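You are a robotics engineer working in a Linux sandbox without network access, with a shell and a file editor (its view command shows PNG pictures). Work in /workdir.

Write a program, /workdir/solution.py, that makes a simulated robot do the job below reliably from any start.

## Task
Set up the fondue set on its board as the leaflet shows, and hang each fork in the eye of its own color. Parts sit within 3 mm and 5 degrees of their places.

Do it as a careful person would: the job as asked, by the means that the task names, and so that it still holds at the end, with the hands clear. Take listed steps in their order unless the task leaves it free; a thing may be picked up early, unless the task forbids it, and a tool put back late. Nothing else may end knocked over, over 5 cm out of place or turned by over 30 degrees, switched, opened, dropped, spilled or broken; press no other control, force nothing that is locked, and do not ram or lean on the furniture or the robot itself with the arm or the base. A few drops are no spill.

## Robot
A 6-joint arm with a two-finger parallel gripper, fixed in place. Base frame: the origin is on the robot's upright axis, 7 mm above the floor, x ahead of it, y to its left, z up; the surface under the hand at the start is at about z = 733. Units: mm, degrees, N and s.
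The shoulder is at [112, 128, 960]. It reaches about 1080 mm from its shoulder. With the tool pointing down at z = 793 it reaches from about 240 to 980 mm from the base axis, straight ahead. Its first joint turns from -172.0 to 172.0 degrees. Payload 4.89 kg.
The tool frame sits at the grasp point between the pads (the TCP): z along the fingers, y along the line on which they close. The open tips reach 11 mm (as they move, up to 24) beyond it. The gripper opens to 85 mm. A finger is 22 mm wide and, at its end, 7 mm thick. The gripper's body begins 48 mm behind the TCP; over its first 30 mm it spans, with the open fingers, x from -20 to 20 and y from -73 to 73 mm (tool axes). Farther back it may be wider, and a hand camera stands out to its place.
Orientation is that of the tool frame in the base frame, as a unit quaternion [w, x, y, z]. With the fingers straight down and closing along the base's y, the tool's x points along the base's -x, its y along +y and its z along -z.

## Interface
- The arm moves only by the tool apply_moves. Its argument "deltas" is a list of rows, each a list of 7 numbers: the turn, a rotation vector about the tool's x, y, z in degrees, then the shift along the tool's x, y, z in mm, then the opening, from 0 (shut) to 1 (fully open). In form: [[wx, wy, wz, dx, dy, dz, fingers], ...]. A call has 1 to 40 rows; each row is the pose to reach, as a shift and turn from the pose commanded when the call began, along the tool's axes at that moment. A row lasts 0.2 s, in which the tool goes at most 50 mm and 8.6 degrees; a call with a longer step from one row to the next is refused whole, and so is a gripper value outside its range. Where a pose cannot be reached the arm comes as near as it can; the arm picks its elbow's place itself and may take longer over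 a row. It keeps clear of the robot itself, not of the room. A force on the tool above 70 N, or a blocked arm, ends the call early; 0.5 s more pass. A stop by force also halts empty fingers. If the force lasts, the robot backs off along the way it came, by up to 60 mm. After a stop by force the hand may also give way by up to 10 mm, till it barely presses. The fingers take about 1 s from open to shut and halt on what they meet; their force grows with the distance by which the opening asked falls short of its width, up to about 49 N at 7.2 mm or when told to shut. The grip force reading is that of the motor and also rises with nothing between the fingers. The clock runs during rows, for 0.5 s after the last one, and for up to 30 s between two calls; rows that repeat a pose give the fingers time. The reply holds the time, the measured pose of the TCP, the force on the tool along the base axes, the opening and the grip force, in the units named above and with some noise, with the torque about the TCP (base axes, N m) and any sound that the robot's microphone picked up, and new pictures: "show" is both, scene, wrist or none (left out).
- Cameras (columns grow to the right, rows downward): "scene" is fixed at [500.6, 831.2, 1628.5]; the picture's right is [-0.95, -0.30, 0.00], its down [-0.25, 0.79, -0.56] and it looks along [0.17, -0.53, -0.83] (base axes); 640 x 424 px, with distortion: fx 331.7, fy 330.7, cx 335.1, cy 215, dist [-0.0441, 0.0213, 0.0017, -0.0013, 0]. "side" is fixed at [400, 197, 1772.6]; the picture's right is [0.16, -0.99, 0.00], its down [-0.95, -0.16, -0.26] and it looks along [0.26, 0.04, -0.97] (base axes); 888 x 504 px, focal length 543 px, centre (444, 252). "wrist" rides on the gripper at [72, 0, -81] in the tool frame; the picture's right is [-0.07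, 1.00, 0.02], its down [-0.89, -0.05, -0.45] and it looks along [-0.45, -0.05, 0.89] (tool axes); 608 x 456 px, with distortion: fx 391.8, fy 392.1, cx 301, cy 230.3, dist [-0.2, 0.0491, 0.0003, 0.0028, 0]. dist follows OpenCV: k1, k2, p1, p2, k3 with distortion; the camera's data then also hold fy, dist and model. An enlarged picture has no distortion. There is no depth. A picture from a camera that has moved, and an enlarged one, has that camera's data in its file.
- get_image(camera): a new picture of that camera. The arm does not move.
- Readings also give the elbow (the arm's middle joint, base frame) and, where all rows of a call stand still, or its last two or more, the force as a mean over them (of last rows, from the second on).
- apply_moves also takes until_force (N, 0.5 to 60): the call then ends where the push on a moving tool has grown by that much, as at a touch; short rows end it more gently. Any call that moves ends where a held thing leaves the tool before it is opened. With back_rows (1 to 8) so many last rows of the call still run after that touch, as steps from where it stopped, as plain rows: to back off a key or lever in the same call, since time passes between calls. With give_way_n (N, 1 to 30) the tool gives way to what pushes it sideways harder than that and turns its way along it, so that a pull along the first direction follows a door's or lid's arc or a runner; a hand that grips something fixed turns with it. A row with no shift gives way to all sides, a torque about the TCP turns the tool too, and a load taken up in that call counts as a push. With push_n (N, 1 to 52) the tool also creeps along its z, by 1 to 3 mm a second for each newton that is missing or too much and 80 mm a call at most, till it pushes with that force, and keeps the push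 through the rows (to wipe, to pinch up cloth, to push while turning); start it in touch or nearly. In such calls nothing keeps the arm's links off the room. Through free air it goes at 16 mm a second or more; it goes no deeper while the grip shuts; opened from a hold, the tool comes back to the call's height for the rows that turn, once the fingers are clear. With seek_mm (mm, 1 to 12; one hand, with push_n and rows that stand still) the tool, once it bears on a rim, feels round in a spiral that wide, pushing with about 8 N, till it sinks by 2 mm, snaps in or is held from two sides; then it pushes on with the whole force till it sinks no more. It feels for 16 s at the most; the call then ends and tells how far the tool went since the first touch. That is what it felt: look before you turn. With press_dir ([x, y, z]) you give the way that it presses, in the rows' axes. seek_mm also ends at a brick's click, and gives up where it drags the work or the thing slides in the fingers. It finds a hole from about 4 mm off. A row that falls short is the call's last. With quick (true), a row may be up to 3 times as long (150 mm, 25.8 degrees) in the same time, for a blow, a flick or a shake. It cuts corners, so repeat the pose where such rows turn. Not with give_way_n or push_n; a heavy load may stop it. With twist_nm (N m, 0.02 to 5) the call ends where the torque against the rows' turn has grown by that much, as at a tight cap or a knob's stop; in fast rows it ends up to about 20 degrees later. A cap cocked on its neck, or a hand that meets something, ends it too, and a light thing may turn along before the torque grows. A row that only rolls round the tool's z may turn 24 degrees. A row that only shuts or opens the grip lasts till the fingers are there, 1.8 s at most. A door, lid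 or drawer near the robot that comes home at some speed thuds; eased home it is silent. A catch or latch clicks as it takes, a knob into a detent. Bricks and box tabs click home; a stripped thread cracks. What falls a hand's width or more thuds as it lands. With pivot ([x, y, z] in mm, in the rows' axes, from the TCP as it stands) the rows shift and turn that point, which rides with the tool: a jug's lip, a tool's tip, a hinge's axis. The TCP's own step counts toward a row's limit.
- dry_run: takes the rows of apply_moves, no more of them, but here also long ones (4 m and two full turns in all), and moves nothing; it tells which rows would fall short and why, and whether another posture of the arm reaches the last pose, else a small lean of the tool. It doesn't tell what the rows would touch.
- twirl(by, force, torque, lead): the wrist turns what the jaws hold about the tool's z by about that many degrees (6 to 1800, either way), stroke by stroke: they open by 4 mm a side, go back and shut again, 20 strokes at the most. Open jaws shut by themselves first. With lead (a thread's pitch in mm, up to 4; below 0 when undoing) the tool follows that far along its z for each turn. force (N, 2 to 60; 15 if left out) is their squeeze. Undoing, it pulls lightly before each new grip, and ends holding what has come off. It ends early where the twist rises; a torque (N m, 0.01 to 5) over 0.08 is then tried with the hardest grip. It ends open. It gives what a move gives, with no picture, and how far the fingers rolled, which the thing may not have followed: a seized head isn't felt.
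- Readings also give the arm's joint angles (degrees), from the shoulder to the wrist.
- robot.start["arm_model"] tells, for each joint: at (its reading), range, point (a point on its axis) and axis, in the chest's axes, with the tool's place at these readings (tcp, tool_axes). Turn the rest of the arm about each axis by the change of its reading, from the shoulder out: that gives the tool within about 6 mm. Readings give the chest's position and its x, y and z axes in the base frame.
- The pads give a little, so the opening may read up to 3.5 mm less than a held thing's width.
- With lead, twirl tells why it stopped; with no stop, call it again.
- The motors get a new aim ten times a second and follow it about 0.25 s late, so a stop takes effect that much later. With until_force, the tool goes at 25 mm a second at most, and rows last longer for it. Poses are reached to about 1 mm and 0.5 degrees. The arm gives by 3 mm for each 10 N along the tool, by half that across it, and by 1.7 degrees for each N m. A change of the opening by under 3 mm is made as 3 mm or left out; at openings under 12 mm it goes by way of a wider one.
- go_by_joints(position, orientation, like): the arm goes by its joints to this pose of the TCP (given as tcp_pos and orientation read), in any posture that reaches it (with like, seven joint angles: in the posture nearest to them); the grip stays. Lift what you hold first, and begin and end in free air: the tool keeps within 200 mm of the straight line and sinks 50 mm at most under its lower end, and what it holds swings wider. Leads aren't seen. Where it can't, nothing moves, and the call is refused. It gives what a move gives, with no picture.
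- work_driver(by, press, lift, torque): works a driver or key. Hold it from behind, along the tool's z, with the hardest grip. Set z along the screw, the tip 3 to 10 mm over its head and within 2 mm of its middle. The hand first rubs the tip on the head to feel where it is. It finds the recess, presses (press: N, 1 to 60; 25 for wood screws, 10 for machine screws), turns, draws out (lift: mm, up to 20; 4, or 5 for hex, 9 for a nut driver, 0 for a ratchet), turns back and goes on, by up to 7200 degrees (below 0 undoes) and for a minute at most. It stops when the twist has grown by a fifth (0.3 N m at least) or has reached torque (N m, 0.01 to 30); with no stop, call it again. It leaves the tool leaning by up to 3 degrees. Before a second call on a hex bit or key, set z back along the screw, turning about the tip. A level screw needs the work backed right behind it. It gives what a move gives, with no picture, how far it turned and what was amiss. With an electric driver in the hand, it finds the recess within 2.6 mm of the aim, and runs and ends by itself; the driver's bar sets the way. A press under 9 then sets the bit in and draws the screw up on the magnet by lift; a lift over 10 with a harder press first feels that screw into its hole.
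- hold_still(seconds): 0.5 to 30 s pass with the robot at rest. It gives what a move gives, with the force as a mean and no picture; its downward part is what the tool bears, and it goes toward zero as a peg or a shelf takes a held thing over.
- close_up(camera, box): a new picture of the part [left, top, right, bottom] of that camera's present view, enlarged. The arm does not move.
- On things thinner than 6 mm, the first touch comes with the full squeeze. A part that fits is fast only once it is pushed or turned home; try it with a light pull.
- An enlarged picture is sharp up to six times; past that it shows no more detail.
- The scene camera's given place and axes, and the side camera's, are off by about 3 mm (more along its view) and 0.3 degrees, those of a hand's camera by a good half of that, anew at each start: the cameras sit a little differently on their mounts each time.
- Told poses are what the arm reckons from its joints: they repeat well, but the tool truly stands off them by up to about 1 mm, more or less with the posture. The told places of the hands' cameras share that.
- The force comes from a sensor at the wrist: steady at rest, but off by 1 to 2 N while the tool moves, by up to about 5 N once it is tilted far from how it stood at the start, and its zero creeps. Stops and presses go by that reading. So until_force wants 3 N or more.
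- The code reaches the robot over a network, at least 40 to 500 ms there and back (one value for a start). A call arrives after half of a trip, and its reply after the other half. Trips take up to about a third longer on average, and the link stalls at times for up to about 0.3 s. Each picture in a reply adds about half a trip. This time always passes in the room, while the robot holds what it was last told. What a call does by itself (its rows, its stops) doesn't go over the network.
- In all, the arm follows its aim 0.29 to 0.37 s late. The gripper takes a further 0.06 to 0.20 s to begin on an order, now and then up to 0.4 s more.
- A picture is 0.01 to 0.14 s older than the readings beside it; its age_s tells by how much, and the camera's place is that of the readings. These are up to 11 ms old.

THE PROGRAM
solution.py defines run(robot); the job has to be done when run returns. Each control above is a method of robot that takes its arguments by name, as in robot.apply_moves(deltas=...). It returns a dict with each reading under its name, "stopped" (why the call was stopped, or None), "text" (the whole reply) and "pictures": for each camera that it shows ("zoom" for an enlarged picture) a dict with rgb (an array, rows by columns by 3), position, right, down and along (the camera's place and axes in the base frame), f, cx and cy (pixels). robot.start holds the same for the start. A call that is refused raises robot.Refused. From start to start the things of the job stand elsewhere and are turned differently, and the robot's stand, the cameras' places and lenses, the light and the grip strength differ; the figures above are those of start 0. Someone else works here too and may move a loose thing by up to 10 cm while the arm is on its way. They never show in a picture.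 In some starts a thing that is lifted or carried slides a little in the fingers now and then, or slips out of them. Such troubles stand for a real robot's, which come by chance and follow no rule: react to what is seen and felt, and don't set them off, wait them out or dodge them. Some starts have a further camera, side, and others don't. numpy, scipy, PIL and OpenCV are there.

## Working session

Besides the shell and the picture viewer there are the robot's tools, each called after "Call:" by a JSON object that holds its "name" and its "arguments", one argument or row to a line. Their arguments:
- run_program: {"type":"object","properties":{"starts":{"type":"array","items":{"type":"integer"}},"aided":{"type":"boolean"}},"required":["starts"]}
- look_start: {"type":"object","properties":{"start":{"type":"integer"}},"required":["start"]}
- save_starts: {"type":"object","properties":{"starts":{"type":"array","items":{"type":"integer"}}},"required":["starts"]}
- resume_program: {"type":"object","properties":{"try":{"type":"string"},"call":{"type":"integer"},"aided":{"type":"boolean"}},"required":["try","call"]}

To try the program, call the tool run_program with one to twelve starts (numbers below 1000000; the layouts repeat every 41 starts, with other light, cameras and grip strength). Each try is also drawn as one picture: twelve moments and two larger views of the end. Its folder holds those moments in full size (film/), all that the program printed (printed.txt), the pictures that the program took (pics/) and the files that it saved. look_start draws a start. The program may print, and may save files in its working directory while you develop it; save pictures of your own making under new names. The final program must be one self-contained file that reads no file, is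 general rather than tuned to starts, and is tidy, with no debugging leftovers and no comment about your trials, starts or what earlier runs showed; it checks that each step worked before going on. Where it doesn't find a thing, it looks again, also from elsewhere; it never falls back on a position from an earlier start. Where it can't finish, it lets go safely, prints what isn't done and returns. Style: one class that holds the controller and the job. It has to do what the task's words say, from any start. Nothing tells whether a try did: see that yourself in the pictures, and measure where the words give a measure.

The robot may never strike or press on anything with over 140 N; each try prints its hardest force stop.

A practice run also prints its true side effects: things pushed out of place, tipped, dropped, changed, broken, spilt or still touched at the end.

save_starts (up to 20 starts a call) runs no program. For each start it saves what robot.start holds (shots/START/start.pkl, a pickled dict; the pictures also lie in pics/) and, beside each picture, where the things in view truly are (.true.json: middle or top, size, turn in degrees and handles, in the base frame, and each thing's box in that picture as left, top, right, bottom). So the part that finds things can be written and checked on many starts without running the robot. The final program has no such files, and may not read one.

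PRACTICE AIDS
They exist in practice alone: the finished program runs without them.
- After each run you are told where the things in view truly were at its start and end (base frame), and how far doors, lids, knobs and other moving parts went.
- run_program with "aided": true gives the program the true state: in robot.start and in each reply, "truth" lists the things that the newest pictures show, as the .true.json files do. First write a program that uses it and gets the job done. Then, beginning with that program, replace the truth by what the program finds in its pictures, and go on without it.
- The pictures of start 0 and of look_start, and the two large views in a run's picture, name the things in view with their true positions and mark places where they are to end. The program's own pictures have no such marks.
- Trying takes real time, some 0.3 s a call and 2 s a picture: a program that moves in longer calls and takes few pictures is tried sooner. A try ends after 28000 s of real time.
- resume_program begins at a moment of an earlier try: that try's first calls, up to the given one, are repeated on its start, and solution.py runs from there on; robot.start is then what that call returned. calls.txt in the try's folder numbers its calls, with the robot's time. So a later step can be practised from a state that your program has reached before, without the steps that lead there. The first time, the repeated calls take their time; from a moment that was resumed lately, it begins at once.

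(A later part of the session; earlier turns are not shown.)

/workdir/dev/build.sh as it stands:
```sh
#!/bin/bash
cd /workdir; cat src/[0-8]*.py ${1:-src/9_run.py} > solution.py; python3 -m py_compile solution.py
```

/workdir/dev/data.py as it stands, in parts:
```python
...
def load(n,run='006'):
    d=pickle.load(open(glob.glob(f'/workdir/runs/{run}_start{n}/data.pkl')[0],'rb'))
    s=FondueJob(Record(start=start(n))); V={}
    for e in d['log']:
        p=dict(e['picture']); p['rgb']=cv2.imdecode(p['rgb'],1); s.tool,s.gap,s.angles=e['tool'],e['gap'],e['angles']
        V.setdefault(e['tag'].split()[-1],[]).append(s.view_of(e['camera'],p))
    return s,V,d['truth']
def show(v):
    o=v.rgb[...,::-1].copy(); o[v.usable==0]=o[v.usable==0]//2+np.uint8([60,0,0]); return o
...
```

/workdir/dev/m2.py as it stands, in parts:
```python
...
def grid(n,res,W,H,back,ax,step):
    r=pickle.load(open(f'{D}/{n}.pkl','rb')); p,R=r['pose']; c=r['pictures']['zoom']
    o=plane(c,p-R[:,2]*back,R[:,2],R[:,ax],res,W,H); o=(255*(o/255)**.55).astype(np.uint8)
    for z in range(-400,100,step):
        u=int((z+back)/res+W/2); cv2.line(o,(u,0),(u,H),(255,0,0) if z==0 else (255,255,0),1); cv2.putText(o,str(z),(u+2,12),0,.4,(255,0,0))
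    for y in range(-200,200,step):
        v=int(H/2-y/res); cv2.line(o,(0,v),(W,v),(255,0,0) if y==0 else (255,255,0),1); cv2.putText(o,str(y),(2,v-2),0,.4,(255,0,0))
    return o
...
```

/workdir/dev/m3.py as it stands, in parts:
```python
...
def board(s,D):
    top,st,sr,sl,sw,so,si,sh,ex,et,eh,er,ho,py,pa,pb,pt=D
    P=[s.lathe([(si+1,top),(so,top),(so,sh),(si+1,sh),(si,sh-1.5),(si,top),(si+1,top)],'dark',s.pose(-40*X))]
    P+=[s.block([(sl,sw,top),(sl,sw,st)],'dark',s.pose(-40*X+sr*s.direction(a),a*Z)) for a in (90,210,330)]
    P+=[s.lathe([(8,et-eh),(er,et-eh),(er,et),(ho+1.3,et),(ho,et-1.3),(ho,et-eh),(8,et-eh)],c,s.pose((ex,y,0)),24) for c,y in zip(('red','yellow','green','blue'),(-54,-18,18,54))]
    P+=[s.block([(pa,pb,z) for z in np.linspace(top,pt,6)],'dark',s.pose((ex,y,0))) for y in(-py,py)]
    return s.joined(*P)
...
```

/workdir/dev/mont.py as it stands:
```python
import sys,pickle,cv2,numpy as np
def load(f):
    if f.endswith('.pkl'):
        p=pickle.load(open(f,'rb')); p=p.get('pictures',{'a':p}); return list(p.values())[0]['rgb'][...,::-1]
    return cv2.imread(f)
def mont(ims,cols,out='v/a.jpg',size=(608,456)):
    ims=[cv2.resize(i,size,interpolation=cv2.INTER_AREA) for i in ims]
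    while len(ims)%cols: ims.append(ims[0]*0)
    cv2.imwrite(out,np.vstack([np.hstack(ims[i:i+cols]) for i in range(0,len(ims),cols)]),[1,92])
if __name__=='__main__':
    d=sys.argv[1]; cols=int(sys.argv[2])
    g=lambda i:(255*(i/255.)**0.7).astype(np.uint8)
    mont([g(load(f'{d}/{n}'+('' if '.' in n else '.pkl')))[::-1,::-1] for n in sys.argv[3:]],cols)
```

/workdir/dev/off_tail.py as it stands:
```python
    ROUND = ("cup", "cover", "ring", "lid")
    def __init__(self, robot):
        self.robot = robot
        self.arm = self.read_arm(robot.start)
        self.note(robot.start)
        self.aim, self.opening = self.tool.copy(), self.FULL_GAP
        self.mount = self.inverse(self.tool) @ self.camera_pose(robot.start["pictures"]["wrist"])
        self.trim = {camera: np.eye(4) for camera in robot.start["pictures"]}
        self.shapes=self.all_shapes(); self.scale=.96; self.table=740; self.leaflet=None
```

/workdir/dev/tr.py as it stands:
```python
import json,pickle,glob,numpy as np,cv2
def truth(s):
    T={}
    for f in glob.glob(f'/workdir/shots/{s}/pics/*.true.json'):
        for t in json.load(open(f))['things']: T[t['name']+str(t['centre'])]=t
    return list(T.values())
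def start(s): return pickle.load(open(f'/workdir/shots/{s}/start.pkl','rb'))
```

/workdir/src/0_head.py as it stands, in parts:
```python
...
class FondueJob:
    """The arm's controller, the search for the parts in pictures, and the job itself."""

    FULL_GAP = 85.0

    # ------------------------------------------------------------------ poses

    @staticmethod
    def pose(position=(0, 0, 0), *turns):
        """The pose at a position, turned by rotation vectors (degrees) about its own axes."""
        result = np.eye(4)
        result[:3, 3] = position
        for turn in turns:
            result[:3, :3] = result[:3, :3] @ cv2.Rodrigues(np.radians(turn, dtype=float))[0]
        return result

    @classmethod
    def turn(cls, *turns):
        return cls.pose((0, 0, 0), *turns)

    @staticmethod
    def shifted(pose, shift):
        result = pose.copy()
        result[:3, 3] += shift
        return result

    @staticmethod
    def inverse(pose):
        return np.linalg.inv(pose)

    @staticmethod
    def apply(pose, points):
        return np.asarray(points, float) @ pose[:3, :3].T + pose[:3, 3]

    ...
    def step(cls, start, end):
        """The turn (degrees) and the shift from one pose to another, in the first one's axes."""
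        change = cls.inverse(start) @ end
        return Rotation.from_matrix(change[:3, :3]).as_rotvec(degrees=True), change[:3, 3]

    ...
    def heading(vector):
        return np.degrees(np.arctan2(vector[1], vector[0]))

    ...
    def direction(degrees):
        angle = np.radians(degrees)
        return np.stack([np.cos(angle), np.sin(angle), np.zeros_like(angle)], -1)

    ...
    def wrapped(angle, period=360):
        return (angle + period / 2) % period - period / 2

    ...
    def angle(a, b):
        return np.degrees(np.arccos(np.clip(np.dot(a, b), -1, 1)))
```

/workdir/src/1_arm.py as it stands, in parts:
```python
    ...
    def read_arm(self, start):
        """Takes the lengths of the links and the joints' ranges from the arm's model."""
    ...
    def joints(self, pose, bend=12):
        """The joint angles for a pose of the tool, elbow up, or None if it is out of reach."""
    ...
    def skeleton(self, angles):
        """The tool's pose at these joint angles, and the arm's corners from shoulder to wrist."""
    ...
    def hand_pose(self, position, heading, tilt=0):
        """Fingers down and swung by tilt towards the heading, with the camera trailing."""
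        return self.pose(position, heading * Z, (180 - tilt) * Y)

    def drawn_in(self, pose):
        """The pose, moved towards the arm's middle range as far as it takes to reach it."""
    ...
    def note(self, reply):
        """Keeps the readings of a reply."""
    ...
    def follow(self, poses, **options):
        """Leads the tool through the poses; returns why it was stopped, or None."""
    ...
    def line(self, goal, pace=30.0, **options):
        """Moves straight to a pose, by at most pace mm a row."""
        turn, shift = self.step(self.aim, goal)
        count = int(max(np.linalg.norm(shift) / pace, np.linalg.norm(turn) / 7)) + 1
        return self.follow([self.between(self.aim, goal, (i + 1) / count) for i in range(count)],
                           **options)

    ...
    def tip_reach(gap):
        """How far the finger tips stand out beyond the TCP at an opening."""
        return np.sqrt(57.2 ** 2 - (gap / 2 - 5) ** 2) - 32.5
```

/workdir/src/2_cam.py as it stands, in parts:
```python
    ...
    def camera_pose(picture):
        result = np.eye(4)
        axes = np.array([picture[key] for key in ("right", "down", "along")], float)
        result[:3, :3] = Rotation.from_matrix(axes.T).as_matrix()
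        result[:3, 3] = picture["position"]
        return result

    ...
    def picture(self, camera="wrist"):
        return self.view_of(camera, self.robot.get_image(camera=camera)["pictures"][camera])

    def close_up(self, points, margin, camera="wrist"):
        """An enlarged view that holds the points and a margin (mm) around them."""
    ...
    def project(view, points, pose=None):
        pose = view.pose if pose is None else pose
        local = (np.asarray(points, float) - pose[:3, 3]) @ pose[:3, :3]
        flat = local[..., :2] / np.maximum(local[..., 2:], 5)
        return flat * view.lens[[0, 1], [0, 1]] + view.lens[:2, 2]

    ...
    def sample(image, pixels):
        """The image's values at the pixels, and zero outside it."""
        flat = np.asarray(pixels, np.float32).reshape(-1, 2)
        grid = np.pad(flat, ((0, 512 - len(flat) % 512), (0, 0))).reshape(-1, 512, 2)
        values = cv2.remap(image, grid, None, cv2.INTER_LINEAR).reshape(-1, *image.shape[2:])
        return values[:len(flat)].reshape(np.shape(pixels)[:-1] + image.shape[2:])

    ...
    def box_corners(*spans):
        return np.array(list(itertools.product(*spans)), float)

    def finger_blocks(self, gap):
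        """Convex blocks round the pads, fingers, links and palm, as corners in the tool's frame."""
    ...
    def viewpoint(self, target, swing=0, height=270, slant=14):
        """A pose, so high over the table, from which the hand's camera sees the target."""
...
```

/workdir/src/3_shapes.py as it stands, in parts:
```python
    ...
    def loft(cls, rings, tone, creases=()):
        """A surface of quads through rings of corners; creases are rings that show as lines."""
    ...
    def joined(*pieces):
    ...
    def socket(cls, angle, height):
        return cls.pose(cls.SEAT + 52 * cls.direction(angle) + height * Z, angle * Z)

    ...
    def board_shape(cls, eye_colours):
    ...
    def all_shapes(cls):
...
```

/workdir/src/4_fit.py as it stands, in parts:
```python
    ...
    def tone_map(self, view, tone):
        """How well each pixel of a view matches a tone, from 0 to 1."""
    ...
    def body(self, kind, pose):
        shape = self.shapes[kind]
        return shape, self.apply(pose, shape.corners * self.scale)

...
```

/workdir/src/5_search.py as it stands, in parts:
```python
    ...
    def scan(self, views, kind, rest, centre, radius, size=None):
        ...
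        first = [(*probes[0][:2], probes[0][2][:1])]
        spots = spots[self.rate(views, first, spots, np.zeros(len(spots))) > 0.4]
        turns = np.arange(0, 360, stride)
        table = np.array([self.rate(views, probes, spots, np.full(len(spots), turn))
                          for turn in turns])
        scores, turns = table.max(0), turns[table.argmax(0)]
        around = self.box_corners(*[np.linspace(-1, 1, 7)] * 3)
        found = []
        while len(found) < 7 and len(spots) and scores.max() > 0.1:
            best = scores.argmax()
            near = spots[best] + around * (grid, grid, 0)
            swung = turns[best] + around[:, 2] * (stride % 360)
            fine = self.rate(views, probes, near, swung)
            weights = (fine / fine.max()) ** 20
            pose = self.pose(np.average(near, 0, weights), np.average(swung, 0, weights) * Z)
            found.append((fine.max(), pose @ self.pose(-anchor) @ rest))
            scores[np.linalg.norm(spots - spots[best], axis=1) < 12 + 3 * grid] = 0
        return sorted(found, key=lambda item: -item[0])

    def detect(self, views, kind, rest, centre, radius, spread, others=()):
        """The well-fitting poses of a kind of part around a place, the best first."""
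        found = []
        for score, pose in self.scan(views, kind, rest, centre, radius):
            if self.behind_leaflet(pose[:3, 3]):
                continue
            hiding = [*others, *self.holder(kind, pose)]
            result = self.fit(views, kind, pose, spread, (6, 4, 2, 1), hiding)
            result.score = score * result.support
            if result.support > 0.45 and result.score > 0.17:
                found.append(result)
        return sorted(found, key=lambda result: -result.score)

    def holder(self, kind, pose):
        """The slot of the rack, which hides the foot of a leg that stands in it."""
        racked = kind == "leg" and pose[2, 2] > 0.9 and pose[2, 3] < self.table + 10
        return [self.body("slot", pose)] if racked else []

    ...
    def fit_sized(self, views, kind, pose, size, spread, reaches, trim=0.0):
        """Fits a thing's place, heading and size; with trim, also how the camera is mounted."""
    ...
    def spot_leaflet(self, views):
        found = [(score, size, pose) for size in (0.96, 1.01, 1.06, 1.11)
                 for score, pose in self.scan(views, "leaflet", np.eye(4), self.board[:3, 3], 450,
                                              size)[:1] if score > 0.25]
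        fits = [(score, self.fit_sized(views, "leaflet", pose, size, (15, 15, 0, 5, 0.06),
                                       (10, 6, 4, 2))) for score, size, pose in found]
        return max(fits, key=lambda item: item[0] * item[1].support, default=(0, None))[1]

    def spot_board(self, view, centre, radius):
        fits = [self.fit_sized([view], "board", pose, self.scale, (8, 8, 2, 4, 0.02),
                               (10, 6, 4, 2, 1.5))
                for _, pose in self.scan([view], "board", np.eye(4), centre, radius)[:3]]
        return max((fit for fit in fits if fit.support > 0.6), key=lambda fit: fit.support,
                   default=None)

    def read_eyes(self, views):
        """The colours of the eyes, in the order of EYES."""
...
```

View /workdir/v/a.jpg

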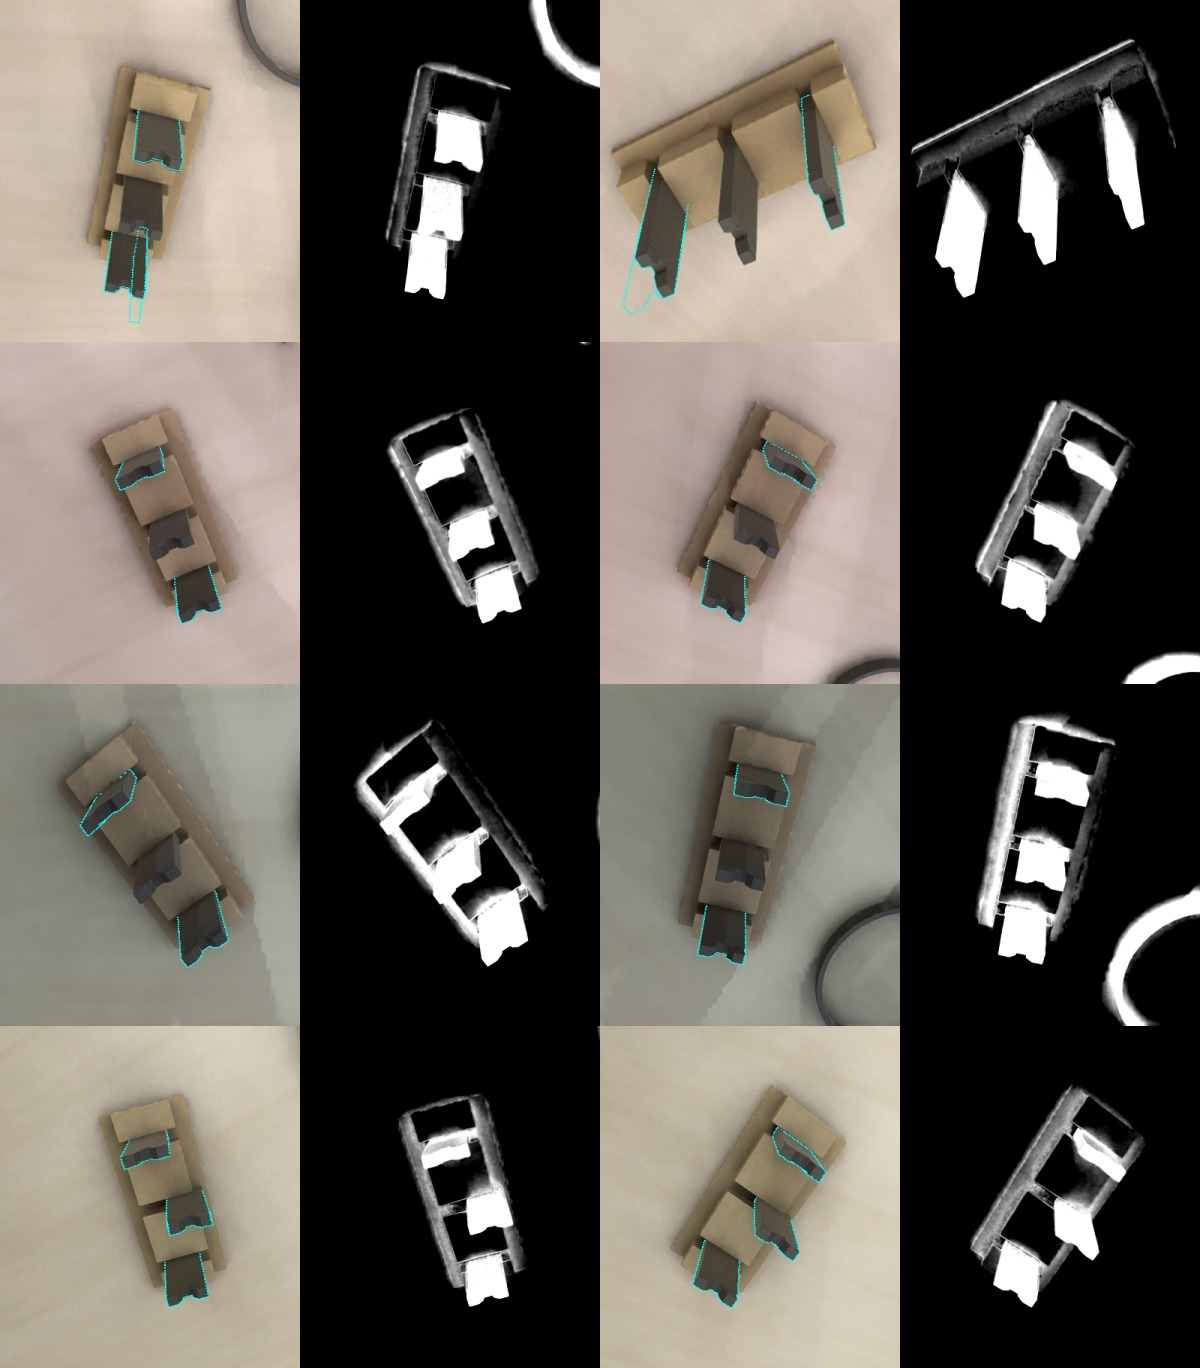

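```bash
cd /workdir && cat > dev/t3.py <<'E'
from data import *
ims=[]
for n in (3,5,7,15,18,24):
    s,V,T=load(n); ims.append((255*(show(V['fork'][0])/255)**.75).astype(np.uint8))
mont(ims,3,size=(486,365))
from tr import truth
A=[]
for n in range(40):
    T=truth(n); r=[t for t in T if 'rest' in t['name']]
    if not r: print(n,'no rest'); continue
    r=r[0]; k=[t for t in T if 'board' in t['name']][0]['size'][0]/250; R=s.pose(r['centre'][:2]+[r['foot_top_z'][0]],r['yaw']*Z)
    a=[]
    for t in T:
        if t['name'].endswith('fork'):
            P=s.inverse(R)@s.pose(t['centre'],t['yaw']*Z,t['tilt']*X)@s.pose(18*k*Z); a.append([*P[:3,3]/k,s.heading(P[:3,2]),t['tilt'],*np.array(r['size'])/k,n])
    a=np.array(sorted(a)); A.append(a)
A=np.array([a for a in A if len(a)==4]); print(len(A)); print(A.min(0));print(np.median(A,0));print(A.max(0))
E
python3 dev/t3.py
```

```text
1 no rest
2 no rest
11 no rest
13 no rest
15 no rest
17 no rest
18 no rest
19 no rest
24 no rest
28 no rest
30 no rest
31 no rest
38 no rest
27
[[ -88.62  -12.     19.31  -99.     90.    165.66  102.41   18.01    0.  ]
 [ -38.3   -22.6    19.31 -109.     90.    165.66  102.41   18.01    0.  ]
 [   1.82  -25.05   19.31 -102.     90.    165.66  102.41   18.01    0.  ]
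 [  56.75  -20.62   16.1   -99.     90.    165.66  102.41   18.01    0.  ]]
[[-69.25   2.62  20.83 -90.    90.   185.38 116.95  19.4   21.  ]
 [-23.15   2.09  20.83 -90.    90.   185.38 116.95  19.4   21.  ]
 [ 22.15   1.9   20.83 -90.    90.   185.38 116.95  19.4   21.  ]
 [ 72.04   1.51  20.83 -90.    90.   185.38 116.95  19.4   21.  ]]
[[-55.63  10.64  23.31 -77.    91.   202.99 125.    21.65  39.  ]
 [ -6.68   7.46  23.31 -77.    90.   202.99 125.    21.65  39.  ]
 [ 32.89   8.55  23.31 -81.    90.   202.99 125.    21.65  39.  ]
 [ 88.44  13.32  23.31 -69.    97.   202.99 125.    21.65  39.  ]]
```

View /workdir/v/a.jpg

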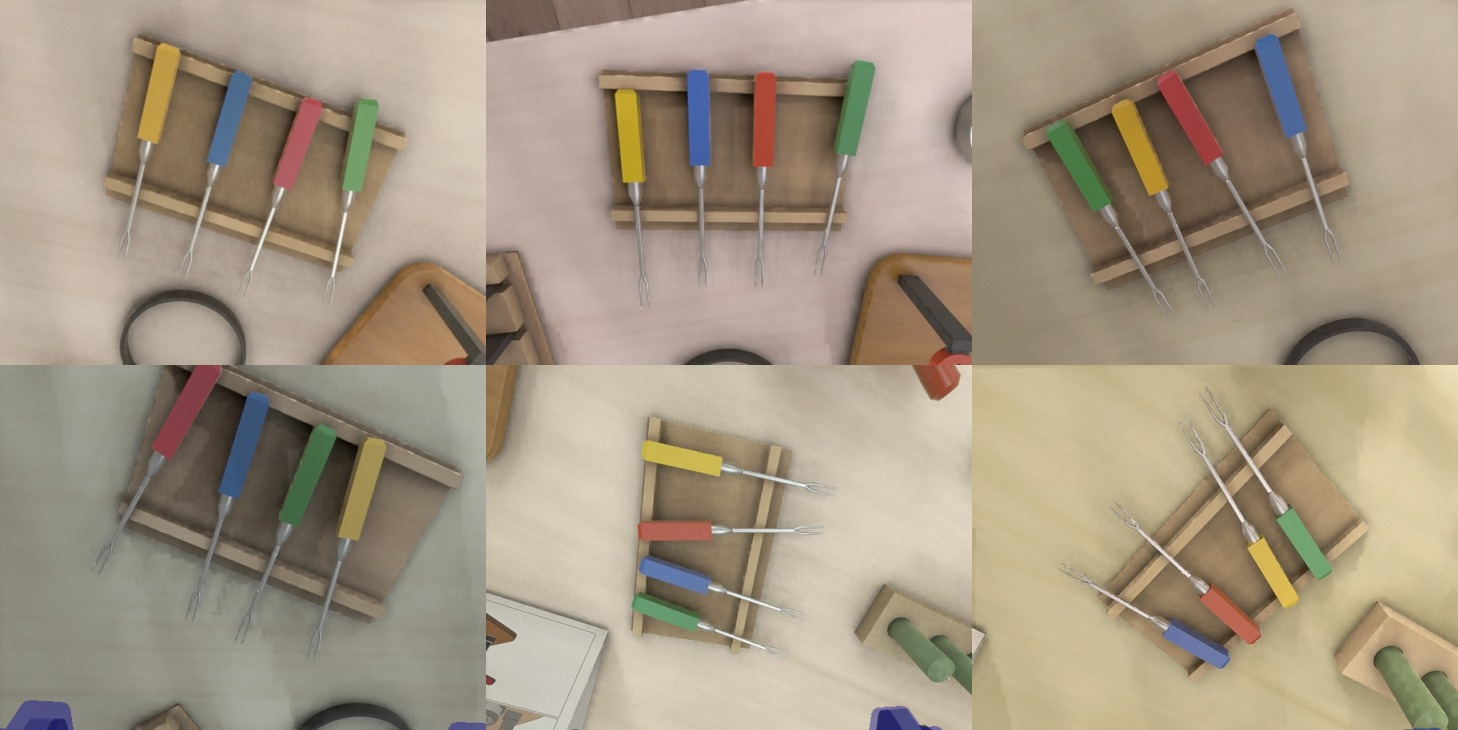

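```bash
cd /workdir && cat > src/6_plan.py <<'E'
    # ------------------------------------------------------------------ room for the hand

    @staticmethod
    def thinned(points, spacing):
        """The highest of the points in each cell of a grid."""
        points = points[np.argsort(-points[:, 2])]
        cells = (points // spacing).astype(np.int64) @ (1, 1 << 14, 1 << 28)
        return points[np.unique(cells, return_index=True)[1]]

    @classmethod
    def surface(cls, shape, spacing=2):
        patches = []
        for a, b, c, d in shape.corners[shape.faces]:
            lengths = np.linalg.norm([[b - a, c - d], [d - a, c - b]], axis=2).max(1)
            across, along = (lengths / spacing + 2).astype(int)
            patches.extend(np.linspace(np.linspace(a, b, across), np.linspace(d, c, across), along))
        return cls.thinned(np.concatenate(patches), spacing)

    def all_surfaces(self):
        """Points on each kind of thing, and on what may lie under a fork on its rest."""
        def slab(x, y, width, depth, low, high):
            return self.block([(width / 2, depth / 2, z) for z in (low, high)], None,
                              self.pose((x, y, 0)))

        roof = [[(x, y, z) for y, z in ((-6, 0), (140, 254), (205, 0))] for x in (-206, 206)]
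        surfaces = {kind: self.surface(shape) for kind, shape in self.shapes.items()}
        surfaces["board"] = self.surface(self.joined(
            self.shapes["board"], slab(0, 0, 250, 180, 8, 16), slab(98, 0, 16, 154, 108, 115)))
        surfaces["rest"] = self.surface(self.joined(
            slab(0, 0, 80, 140, 0, 5), slab(0, -54, 80, 40, 0, 15), slab(0, 35, 80, 46, 0, 20)))
        surfaces["slot"] = self.surface(slab(0, 0, 60, 44, -5, 17))
        surfaces["leaflet"] = self.surface(
            self.loft([[(-206, 110, 80)] * 3, *roof, [(206, 110, 80)] * 3], None), 8)
        return surfaces

    def obstacles(self, near=None, without=None):
        """Points on all that stands on the table, closely spaced around one place."""
        things = [("board", self.board)] if self.board is not None else []
        for part in self.parts:
            if part.pose is None or part is without:
                continue
            things.append((part.kind, part.pose))
            if self.holder(part.kind, part.pose):
                things.append(("slot", part.pose))
            if (part.kind.endswith("fork") and abs(part.pose[2, 2]) < 0.3
                    and part.pose[2, 3] > self.table + 11):
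                things.append(("rest", self.pose((*part.pose[:2, 3], self.table),
                                                 (self.heading(part.pose[:3, 2]) + 90) * Z)))
        points = np.concatenate([self.scenery] + [self.apply(pose, self.surfaces[kind] * self.scale)
                                                  for kind, pose in things])
        close = points[:0] if near is None else points[np.linalg.norm(points - near, axis=1) < 75]
        return np.r_[self.thinned(points, 8), close]

    MARGINS = np.array([1, 1, 2, 3] * 2 + [2, 3, 3] + [6] * 4)     # least room for each block (mm)

    def distances(self, frame, blocks, points):
        """How far each block, given by its corners in a frame, is from the points and the table."""
        lowest = np.array([self.apply(frame, block)[:, 2].min() for block in blocks])
        local = self.apply(self.inverse(frame), points).astype(np.float32)
        result = lowest - self.table
        for i, block in enumerate(blocks):
            near = local[points[:, 2] > lowest[i] - (100 if len(block) == 1 else 25)]
            outside = near - np.clip(near, block.min(0), block.max(0))
            result[i] = min(result[i], np.einsum("ij,ij->i", outside, outside).min(initial=1e6) ** .5)
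        return result

    def room(self, pose, gap, points):
        """The free room around the fingers, palm, camera, wrist and forearm at a pose."""
        x, y, z = self.mount[:3, 3]
        corners = self.skeleton(self.joints(pose, bend=0))[1]
        knots = self.apply(self.inverse(pose), [*corners[3:], 0.3 * corners[2] + 0.7 * corners[3]])
        room = self.distances(pose, [
            *self.finger_blocks(gap), self.box_corners((-40, 40), (-45, 45), (-200, -78)),
            self.box_corners((-57, x + 23), (y - 22, y + 22), (-125, max(z + 5, -76))),
            *knots[:, None]], points)
        room[-4:] -= (70, 70, 70, 50)
        return room

    def route(self, goal, level, inward):
        """Poses that lead across by the joints, on a level and in a curve, to above the goal."""
        def on_level(pose, inward=0):
            shift = (level - pose[2, 3]) * Z - inward * self.direction(self.bearing(pose[:3, 3]))
            pose = self.drawn_in(self.shifted(pose, shift))
            return None if pose is None else self.joints(pose, bend=0)

        first, last = on_level(self.aim), on_level(goal)
        if first is None or last is None:
            return None
        middle = on_level(self.skeleton((first + last) / 2)[0], inward)
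        bulge = 0 if middle is None else 4 * middle - 2 * (first + last)
        for count in itertools.count(2, 3):
            poses = [self.skeleton(first + (last - first) * share + bulge * share * (1 - share))[0]
                     for share in np.linspace(0, 1, count)]
            steps = np.linalg.norm([self.step(a, b) for a, b in zip(poses, poses[1:])], axis=2)
            if np.all(steps < (7.5, 35 if self.held else 45)):
                reachable = all(self.joints(pose, bend=4) is not None for pose in poses)
                return poses if reachable else None

    def travel(self, goal):
        """Goes up, across and down to a pose, as low as there is room for the hand and its load."""
        points = self.obstacles(without=self.held)

        def room(pose):
            least = self.room(pose, max(self.gap, self.opening), points).min()
            if self.held:
                load = self.shapes[self.held.kind].corners * self.scale
                least = min(least, self.distances(pose @ self.grip, [load], points)[0])
            return least

        def climb(end, level):
            heights = np.linspace(0, level - end[2, 3], int((level - end[2, 3]) / 25) + 2)
            poses = [self.drawn_in(self.shifted(end, height * Z)) for height in heights[1:]]
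            return [end] + [pose for pose in poses if pose is not None]

        lowest, ways = max(self.aim[2, 3], goal[2, 3]), []
        for level, inward in itertools.product(np.arange(lowest, max(lowest + 1, self.table + 420),
                                                         35), (0, 120)):
            poses = self.route(goal, level, inward)
            if poses:
                ways.append((min(map(room, poses)), level, poses))
                if ways[-1][0] > 22:
                    break
        least, level, poses = max(ways, key=lambda way: way[0], default=(0, 0, None))
        if least < 3:
            raise RuntimeError("there is no free way for the arm")
        stopped = self.follow(climb(self.aim, level)[1:] + poses + climb(goal, level)[::-1])
        if stopped:
            raise RuntimeError(stopped)

    # ------------------------------------------------------------------ choosing a grip

    def holds(self, part):
        """Ways to hold a part: (cost, frame on top of what is gripped, its width, depths of grip).

        The fingers close along the frame's y.
        """
        around, quarters = range(0, 360, 15), range(0, 360, 90)
        fork, upright = part.kind.endswith("fork"), abs(part.pose[2, 2]) > 0.7
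        if part.kind in ("cup", "cover", "lid"):
            top, width, depths = {"cup": (28, 54, (13, 10, 7)), "cover": (17, 54, (8.5,)),
                                  "lid": (39, 25.8, (17, 13))}[part.kind]
            holds = [(0, self.pose(top * Z, a * Z), width, depths) for a in around]
        elif part.kind in ("ring", "pot"):
            top, radius, depths = {"ring": (16, 52, (12,)), "pot": (62, 59.2, (24,))}[part.kind]
            holds = [(0, self.pose(radius * self.direction(a) + top * Z, (a + side) * Z), 5, depths)
                     for a in around for side in (90, -90)]
        elif upright and fork:
            holds = [(0, self.pose(57 * Z, a * Z), 13, (20, 14)) for a in quarters]
        elif upright:
            holds = [(15, self.pose(80 * Z, a * Z), 24, (28, 20)) if a % 180 else
                     (0, self.pose(80 * Z, a * Z), 6, (30, 22)) for a in quarters]
        else:
            up = max(quarters, key=lambda a: part.pose[2, :3] @ self.direction(a))
            half, width = (6.5, 13) if fork else (3, 24) if up % 180 else (12, 6)
            holds = [(2 * rank, self.pose(half * self.direction(up) + z * Z, up * Z, 90 * Y, a * Z),
                      width, (2 * half + 2.5, 2 * half - 1.4))
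                     for rank, z in enumerate((25, 32, 19, 40) if fork else (60, 50))
                     for a in (0, 180)]
        return [(cost, part.pose @ self.sized(frame), width * self.scale,
                 np.multiply(depths, self.scale)) for cost, frame, width, depths in holds]

    def grips(self, part):
        """All the poses in which the hand might take a part, the handiest first."""
        slanted = abs(part.pose[2, 2]) < 0.7        # a part that has to be turned upright
        pad = self.box_corners(np.linspace(-11, 11, 12), (0,), np.linspace(-36, 0, 19))
        grips = []
        for cost, frame, width, depths in self.holds(part):
            for tilt, (rank, depth) in itertools.product(range(-50, 51, 5), enumerate(depths)):
                hand = self.hand_pose((0, 0, 0), 0, tilt)
                points = self.apply(hand, pad + self.tip_reach(width) * Z)
                top = points[:, 2].min() + depth
                hand[:3, 3] = -points[points[:, 2] < top, 0].mean(), 0, -top
                pick = frame @ hand
                lean = self.angle(pick[:3, 2], -part.pose[:3, 2])
                if lean < 91:
                    grips += [Record(pick=pick, width=width, gap=width + slack,
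                                     cost=cost + 4 * rank + 0.6 * abs(lean - 55 * slanted) + extra)
                              for slack, extra in ((14, 0), (8, 3), (4, 8)) if width + slack > 12]
        return sorted(grips, key=lambda grip: grip.cost)

    def effort(self, pose, gap, points, rise):
        """How awkward it is to come down to a pose from so high above; infinite if it can't be."""
        angles, above = self.joints(pose), self.joints(self.shifted(pose, rise * Z))
        if angles is None or above is None or abs(angles[5]) > 168:
            return np.inf
        room = np.min(self.room(pose, gap, points) / self.MARGINS)
        if room < 0.8:
            return np.inf
        return (max(60 / room - 15, 0) + abs(angles[5]) / 15
                + 0.7 * max(28 - min(angles[2], above[2]), 0) + max(abs(angles[4] - 90) - 60, 0))

    def plan(self, part, goals, rise):
        """The best grip with which to bring a part to one of the goals, given as (cost, pose)."""
        points = (self.obstacles(self.middle(part)),
                  self.obstacles(self.middle(part, goals[0][1]), part))
        known = {}

        def effort(end, pose, gap):
            key = (end, round(gap), *(pose[:3] * 20).round().astype(int).flat)
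            if key not in known:
                known[key] = self.effort(pose, gap, points[end], max(rise * end, self.HOVER))
            return known[key]

        best, limit = None, np.inf
        for grip in self.grips(part):
            if grip.cost + goals[0][0] >= limit:
                break
            taken = grip.cost + effort(0, grip.pick, grip.gap)
            hand = self.inverse(part.pose) @ grip.pick
            for cost, goal in goals:
                if taken + cost < limit:
                    total = taken + cost + effort(1, goal @ hand, grip.gap)
                    if total < limit:
                        best, limit, grip.goal, grip.total = grip, total, goal, total
        return best

E
cat > src/7_look.py <<'E'
    # ------------------------------------------------------------------ looking around

    def sized(self, pose):
        """A pose within the set, brought from the nominal size to the true one."""
        return self.shifted(pose, pose[:3, 3] * (self.scale - 1))

    def middle(self, part, pose=None):
        corners = self.body(part.kind, part.pose if pose is None else pose)[1]
        return (corners.min(0) + corners.max(0)) / 2

    def bodies(self, *without):
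        """The shapes of the board and of the parts whose places are known."""
        return [self.body("board", self.board)] + [
            self.body(part.kind, part.pose) for part in self.parts
            if part.pose is not None and not any(part is other for other in without)]

    def look(self, points, margin, swings, height=270, slant=18):
        """Views of some points by the hand's camera, from several sides."""
        views, self.opening = [], self.FULL_GAP
        for swing in swings:
            self.travel(self.viewpoint(np.mean(points, 0), swing, height, slant))
            views.append(self.close_up(points, margin))
        return views

    def board_guesses(self):
        """Rough poses of the board: from the fixed cameras, then from a sweep of the hand's."""
        ahead = self.arm.base + 600 * X
        for camera in self.fixed:
            yield self.spot_board(self.picture(camera), ahead, 900)
        start = self.bearing(self.aim[:3, 3])
        for swing in (0, 25, 50, -20):
            spot = self.arm.base + 480 * self.direction(start + swing)
            self.travel(self.hand_pose((*spot[:2], self.table + 420), start + swing))
            yield self.spot_board(self.picture(), ahead, 900)

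    def find_board(self):
        """Measures the board's pose and size, the table's height and the hand camera's mount."""
        for guess in filter(None, self.board_guesses()):
            views = self.look(self.body("board", guess.pose)[1], 25, (-70, 70, 0), 290, 20)
            rough = self.spot_board(views[-1], guess.pose[:3, 3], 130)
            if rough is None:
                continue
            fit = self.fit_sized(views, "board", rough.pose, rough.size, (8, 8, 10, 2, 0.03),
                                 (10, 6, 4, 2, 1, 0.7), trim=1)
            if min(fit.supports) < 0.6:
                continue
            self.board, self.scale, self.table = fit.pose, fit.size, fit.pose[2, 3]
            self.board[2, 3] = self.table = self.touch_board() - 16 * self.scale
            fit = self.fit_sized(views, "board", self.board, self.scale, (4, 4, 0, 1, 0.02),
                                 (6, 4, 2, 1, 0.7), trim=1.3)
            self.board, self.scale, self.trim["wrist"] = fit.pose, fit.size, fit.trim
            self.colours = self.read_eyes(views)
            self.shapes["board"] = self.board_shape(self.colours)
            return
        raise RuntimeError("the board was not found")

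    def touch_board(self):
        """The height of the board's face, felt with the finger tips."""
        points, tip = self.obstacles(), self.tip_reach(20)
        spots = self.apply(self.board, self.box_corners((-95, 35), (-62, 55), (16,)) * self.scale)
        pose = min((self.hand_pose(spot + tip * Z, self.bearing(spot)) for spot in spots),
                   key=lambda pose: self.effort(self.shifted(pose, 8 * Z), 20, points, 30)
                   + np.hypot(*pose[:2, 3]) / 100)
        self.opening = 20
        self.travel(self.shifted(pose, 20 * Z))
        self.line(self.shifted(pose, 9 * Z))
        if not self.line(self.shifted(pose, -10 * Z), pace=1.2, until_force=4):
            raise RuntimeError("the board was not felt where it was seen")
        height = self.tool[2, 3] - tip
        self.line(self.shifted(pose, 30 * Z))
        return height

    def overview(self):
        """Views of the whole work area from high above."""
        centre = self.board[:3, 3]
        frame = self.pose(centre + 420 * Z, self.bearing(centre) * Z)
        views, self.opening = [], self.FULL_GAP
        for x, y, tilt in ((-110, 0, 0), (-130, -270, 0), (-290, -250, -15), (-290, 0, -15),
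                           (-270, 280, -15), (-100, 300, 0)):
            pose = self.drawn_in(frame @ self.hand_pose((x, y, 0), y / 20, tilt))
            if pose is not None:
                self.travel(pose)
                views.append(self.picture())
        return views

    def survey(self):
        """Notes where the leaflet, the parts and other tall things stand."""
        views, corners = self.overview(), self.body("board", self.board)[1]
        wide = views + [self.picture(camera) for camera in self.fixed]
        self.leaflet = self.spot_leaflet(wide)
        for kind in sorted({part.kind for part in self.parts}, key=self.SEARCH_ORDER.index):
            self.identify(kind, views, self.board[:3, 3], 620)
        self.scenery = self.tall_things(wide)
        if self.leaflet:
            self.scenery = np.r_[self.scenery, self.apply(
                self.leaflet.pose, self.surfaces["leaflet"] * self.leaflet.size)]
        self.stand_back()
        for camera in list(self.fixed):
            fit = self.fit_sized([self.close_up(corners, 25, camera)], "board", self.board,
                                 self.scale, np.zeros(5), (18, 12, 8, 4, 2, 1), trim=2.2)
            self.trim[camera] = fit.trim
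            if fit.support < 0.6:
                self.fixed.remove(camera)

    def stand_back(self):
        bearing = self.bearing(self.board[:3, 3])
        spot = self.arm.base + 330 * self.direction(bearing)
        self.travel(self.hand_pose((*spot[:2], self.table + 330), bearing))

    def tall_things(self, views):
        """Points on tall coloured things that are no parts of the set."""
        steps = np.arange(-750, 750, 7)
        spots = self.board[:3, 3] + self.box_corners(steps, steps, (0,))
        seen = hits = 0
        for view, height in itertools.product(views, (45, 70, 95)):
            pixels = self.project(view, spots + height * Z)
            usable = self.sample(view.usable, pixels).astype(int)
            seen = seen + usable
            hits = hits + usable * (self.sample(self.tone_map(view, "vivid"), pixels) > 0.05)
        spots = spots[(seen >= 8) & (hits > 0.7 * seen)]
        known = [(part.pose, 75) for part in self.parts
                 if part.kind in ("pot", "lid") and part.pose is not None]
        for pose, radius in known + [(self.board, 150)]:
            spots = spots[np.linalg.norm(spots - pose[:3, 3], axis=1) > radius]
        column = self.box_corners((-6, 6), (-6, 6), range(20, 125, 8))
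        return (spots[:, None] + column).reshape(-1, 3)

    def rests(self, kind, fallen):
        """The ways in which a kind of part may lie, each with the play that its pose then has."""
        if kind.endswith("fork"):
            rests = [(self.pose(20.5 * Z, 90 * X), (5, 5, 2, 3, 0, 8)),
                     (self.pose(6.5 * Z, 90 * X), (5, 5, 3, 5, 0, 8))]
        elif kind == "leg":
            rests = [(self.pose(5 * Z), (5, 5, 0, 0.3, 0, 12)),
                     (self.pose(3 * Z, 90 * X), (5, 5, 1, 3, 1, 10)),
                     (self.pose(19 * Z, 90 * X), (5, 5, 3, 6, 3, 10))]
        else:
            turn = 0 if kind in self.ROUND else 8
            rests = [(self.pose(), (5, 5, 0, 0, 0, turn)),
                     (self.pose(16 * Z), (5, 5, 4, 6, 6, turn))]
        return [(self.sized(rest), play) for rest, play in (rests if fallen else rests[:1])]

    def identify(self, kind, views, centre, radius):
        """Renews the poses of the loose parts of a kind from views of the table around a place."""
        loose = [part for part in self.parts if part.kind == kind and not part.placed
                 and (part.pose is None or np.linalg.norm((part.pose[:3, 3] - centre)[:2]) < radius)]
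        others, fallen = self.bodies(*loose), any(part.fallen for part in loose)
        found = [result for rest, play in self.rests(kind, fallen)
                 for result in self.detect(views, kind, rest, centre, radius, play, others)]
        for part in loose:
            part.pose = None
        for result in sorted(found, key=lambda result: -result.score):
            if loose and self.vacant(loose[0], result.pose, fallen):
                loose.pop(0).pose = result.pose

    def vacant(self, part, pose, fallen):
        """Whether a part could be at a pose, given where the other things are."""
        middle = self.middle(part, pose)
        on_board = np.all(np.abs(self.apply(self.inverse(self.board), middle)[:2]) < (125, 90))
        if on_board and not fallen:
            return False
        if any(np.linalg.norm(middle - spot) < 10 for kind, spot in self.decoys if kind == part.kind):
            return False
        radius = {"pot": 60, "lid": 55, "ring": 48, "cup": 24, "cover": 24}
        return all(np.linalg.norm((middle - self.middle(other))[:2])
                   > max(radius.get(other.kind, 16), radius.get(part.kind, 16))
                   for other in self.parts if other.pose is not None
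                   and (other.kind == part.kind or not fallen))

E
cat > src/8_job.py <<'E'
    # ------------------------------------------------------------------ the job

    def goals(self, part, seat):
        """The poses, with their costs, in which a part may be set down on its seat."""
        home = self.board @ self.sized(seat.pose)
        if part.kind in self.ROUND:
            return [(0, self.pose(home[:3, 3], a * Z)) for a in range(0, 360, 15)]
        if part.kind == "leg":
            return [(0, home), (0, home @ self.turn(180 * Z))]
        period = 360 if part.kind == "pot" else 180
        turns = sorted((abs(self.wrapped(a, period)), a) for a in range(0, 360, 15))
        return [(50 * (left > 0) + left / 6, home @ self.turn(a * Z)) for left, a in turns]

    def seats(self):
        """The parts' places on the board in the leaflet's order, with how deep each goes in."""
        def seat(kind, pose, depth):
            return Record(kind=kind, pose=pose, depth=depth, part=None)

        def central(kind, height, depth, turn=0):
            return seat(kind, self.pose(self.SEAT + height * Z, turn * Z), depth)

        return [central("cup", 16, 7), central("cover", 37, 7),
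                *(seat("leg", self.socket(angle, 16), 20) for angle in self.SOCKETS),
                central("ring", 88, 8), central("pot", 99, 5, turn=200), central("lid", 154, 7),
                *(seat(f"{colour} fork", self.pose(eye), 93)
                  for colour, eye in zip(self.colours, self.EYES))]

E
python3 - <<'E'
import re
p='/workdir/src/0_head.py'; t=open(p).read()
t=t.replace('''    FULL_GAP = 85.0
''','''    FULL_GAP = 85.0
    HOVER = 55.0                            # height from which the hand comes down on a part
    ROUND = ("cup", "cover", "ring", "lid")
    SEARCH_ORDER = ("lid", "pot", "ring", "blue fork", "green fork", "yellow fork", "red fork",
                    "cover", "leg", "cup")

    def __init__(self, robot):
        self.robot = robot
        self.arm = self.read_arm(robot.start)
        self.note(robot.start)
        self.aim, self.opening = self.tool.copy(), self.FULL_GAP
        pictures = robot.start["pictures"]
        self.mount = self.inverse(self.tool) @ self.camera_pose(pictures["wrist"])
        self.trim = {camera: np.eye(4) for camera in pictures}
        self.fixed = [camera for camera in pictures if camera != "wrist"]
        self.shapes = self.all_shapes()
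        self.surfaces = self.all_surfaces()
        self.scale, self.table = 0.96, 738.0        # rough until the board is measured
        self.board = self.leaflet = self.held = self.grip = None
        self.colours, self.scenery, self.decoys = self.COLOURS, np.zeros((0, 3)), []
        self.parts = [Record(kind=seat.kind, pose=None, placed=False, fallen=False)
                      for seat in self.seats()]
''')
open(p,'w').write(t)
p='/workdir/src/5_search.py'; t=open(p).read()
t=t.replace('''        while len(found) < 7 and len(spots)''','''        count, apart = (18, 9) if kind == "leg" else (6, 12 + 3 * grid)
        while len(found) < count and len(spots)''').replace("axis=1) < 12 + 3 * grid] = 0","axis=1) < apart] = 0")
t=t.replace('''result = self.fit(views, kind, pose, spread, (6, 4, 2, 1), hiding)''','''result = self.fit(views, kind, pose, spread, (6, 4, 2, 1), hiding,
                              self.pose(pose[:3, 3], self.heading(pose[:3, 0]) * Z))''')
open(p,'w').write(t)
E
: > dev/off_tail.py; dev/build.sh dev/off_tail.py
cat >> dev/tr.py <<'E'
def true_pose(s,t):
    X,Y,Z=np.eye(3); k=s.scale; kind=t['name'].replace('fondue ','').replace('burner ','').replace('stand ','').replace('pot lid','lid')
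    c={'cup':(0,0,14),'cover':(0,0,8.7),'ring':(0,0,8),'pot':(32,0,31.5),'lid':(0,0,19.5),'leg':(0,0,40),'board':(0,0,58)}.get(kind,(0,0,-18))
    return kind,s.pose(t['centre'],t['yaw']*Z*(kind not in s.ROUND or t['tilt']!=0),t['tilt']*X)@s.pose(-np.array(c)*k)
E
cat > dev/t4.py <<'E'
from data import *
from tr import *
L=pickle.load(open('dev/leaflets.pkl','rb'))
for n in map(int,sys.argv[1:]) if sys.argv[1:] else range(40):
    s=FondueJob(Record(start=start(n))); T=truth(n); b=[t for t in T if 'board' in t['name']][0]; s.scale=b['size'][0]/250
    s.board=true_pose(s,b)[1]; s.table=s.board[2,3]; t0=time.time()
    s.scenery=s.apply(s.pose((*L[n][:2],s.table),L[n][2]*Z),s.surfaces['leaflet']*L[n][4]/400)
    for t in T:
        kind,P=true_pose(s,t)
        if kind in s.ROUND+('pot',): P[2,3]=s.table
        for p in s.parts:
            if p.kind==kind and p.pose is None: p.pose=P; break
    out=[]
    def do(seats):
        o=[];tot=0
        for seat in seats:
            c=[p for p in s.parts if p.kind==seat.kind and not p.placed and p.pose is not None]
            if not c: o.append('?'); continue
            p=c[0]; G=s.goals(p,seat); g=s.plan(p,G,seat.depth+20)
            o.append(seat.kind[:2]+('NONE' if g is None else '%d'%g.total+('/%d'%s.angle(g.pick[:3,2],-Z) if s.angle(g.pick[:3,2],-Z)>1 else ''))); tot+=g.total if g else 300
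            p.pose=G[0][1]; p.placed=True
        return tot,o
    S=s.seats(); out=do(S[:8])[1]; keep=[(p.pose,p.placed) for p in s.parts]; a=do(S[8:])
    for p,k in zip(s.parts,keep): p.pose,p.placed=k
    c=do(S[:7:-1]); print(n,' '.join(out+min(a,c)[1]),'%ds'%(time.time()-t0),flush=True)
E
export OMP_NUM_THREADS=1; (timeout 550 python3 dev/t4.py $(seq 0 19) > /tmp/a.txt 2>&1 &  timeout 550 python3 dev/t4.py $(seq 20 39) > /tmp/b.txt 2>&1; wait); cat /tmp/a.txt /tmp/b.txt
```

```text
0 cu10 co1 le5 le8 le4 ri2 po6 li3/4 re33/40 yeNONE gr17/34 bl16/34 31s
1 cu8 co0 le5 le9 le19/4 ri2 po2 li22/20 bl70/34 gr110/34 ye70/34 re16/35 32s
2 cu8 co0 le3 le6 le7 ri2 po1 li0 re33/49 yeNONE gr68/34 bl15/35 48s
3 cu10 co3/4 le18/15 le21/10 le28/15 ri3 po75/10 li15/25 bl32/35 gr36/34 ye15/35 re16/35 23s
4 cu8 co0 le5 le9 le6 ri3 po0 li0 re35/35 ye20/34 gr15/45 bl22/50 26s
5 cu8 co0 le5 le9 le7 ri2 po11 li0 bl42/50 gr93/35 ye26/42 re71/35 29s
6 cu8 co0 le6 le11 le9 ri2 po9 li0 re11/35 ye8/35 gr6/34 bl8/40 14s
7 cu8 co0 le5 le10 le23/10 ri2 po7 li3/4 re61/35 ye31/35 gr13/35 bl14/35 49s
8 cu10 co0 le7 le7 le11 ri5 po3 li0 bl39/35 gr21/35 ye18/34 re18/35 32s
9 cu8 co0 le8 le5 le4 ri3 po8 li2 bl72/29 gr20/34 ye13/35 re14/34 23s
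10 cu11/4 co0 le12/10 le10 le6 ri3 po7 li13/15 bl34/35 gr39/35 ye18/35 re19/35 41s
11 cu8 co2 le3 le7 le7 ri2 po1 li0 bl30/35 gr17/35 ye17/35 re16/35 33s
12 cu8 co0 le8 le4 le7 ri2 po9 li35/25 blNONE gr23/35 ye15/34 re15/34 47s
13 cu8 co0 le9 le12/10 le18/15 ri2 po10/10 li3/4 re31/34 ye14/34 gr13/34 bl14/34 26s
14 cu9 co0 le6 le8 le22/10 ri2 po6 li7/10 bl30/34 gr25/34 ye18/34 re17/34 33s
15 cu8 co0 le2 le6 le7 ri2 po18/20 li0 bl53/45 gr56/40 ye16/35 re17/35 31s
20 cu8 co0 le6 le8 le9 ri2 po8 li15/25 re72/35 ye50/35 gr22/35 bl14/35 39s
21 cu8 co0 le4 le9 le6 ri2 po3 li0 bl33/40 gr18/35 ye18/35 re18/35 30s
22 cu8 co0 le6 le10 le8 ri2 po102/34 li0 bl25/40 gr16/35 ye16/35 re17/35 29s
23 cu8 co3 le12 le9 le6 ri3 po4 li30/25 bl72/34 gr113/50 ye91/34 re69/34 45s
24 cu8 co0 le5 le9 le8 ri3 po8 li0 blNONE grNONE ye131/4 re137 11s
25 cu8 co0 le10/5 le10 le24/10 ri2 po3 li28/45 bl72/34 gr80/34 ye72/34 re70/34 32s
26 cu8 co16/10 le12 le9 le6 ri2 po8 li0 re69/34 ye133/50 gr69/34 bl66/34 31s
27 cu8 co0 le14/10 le12 le23/4 ri2 po37/30 li3/4 bl28/35 gr47/35 ye17/34 re17/35 36s
28 cu8 co0 le0 le5 le4 ri3 po5 li0 blNONE gr69/34 ye17/35 re15/35 29s
29 cu8 co0 le6 le11 le7 ri2 po0 li0 re18/34 ye7/34 gr28/45 bl27/50 22s
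30 cu10 co0 le8 le11 le7 ri2 po16/10 li0 re42/35 ye25/41 gr16/35 bl15/34 32s
31 cu9 co0 le5 le9 le10 ri3 po1 li0 bl24/40 gr25/19 ye139 re17/30 31s
32 cu18/20 co0 le8/4 le10 le10 ri2 po14/15 li0 bl39/40 grNONE ye70/35 re17/35 42s
33 cu11 co0 le8 le7 le5 ri3 po10 li11/15 re15/34 ye13/34 gr48/29 bl9/35 18s
34 cu8 co0 le7 le11 le8 ri2 po8 li0 bl65/50 grNONE ye13/35 re15/35 32s
35 cu9 co0 le5 le9 le8 ri2 po20/29 li0 re48/40 ye22/34 gr16/35 bl18/35 51s
36 cu8 co0 le4 le7 le8 ri3 po2 li0 bl47/34 grNONE ye15/34 re16/35 25s
```

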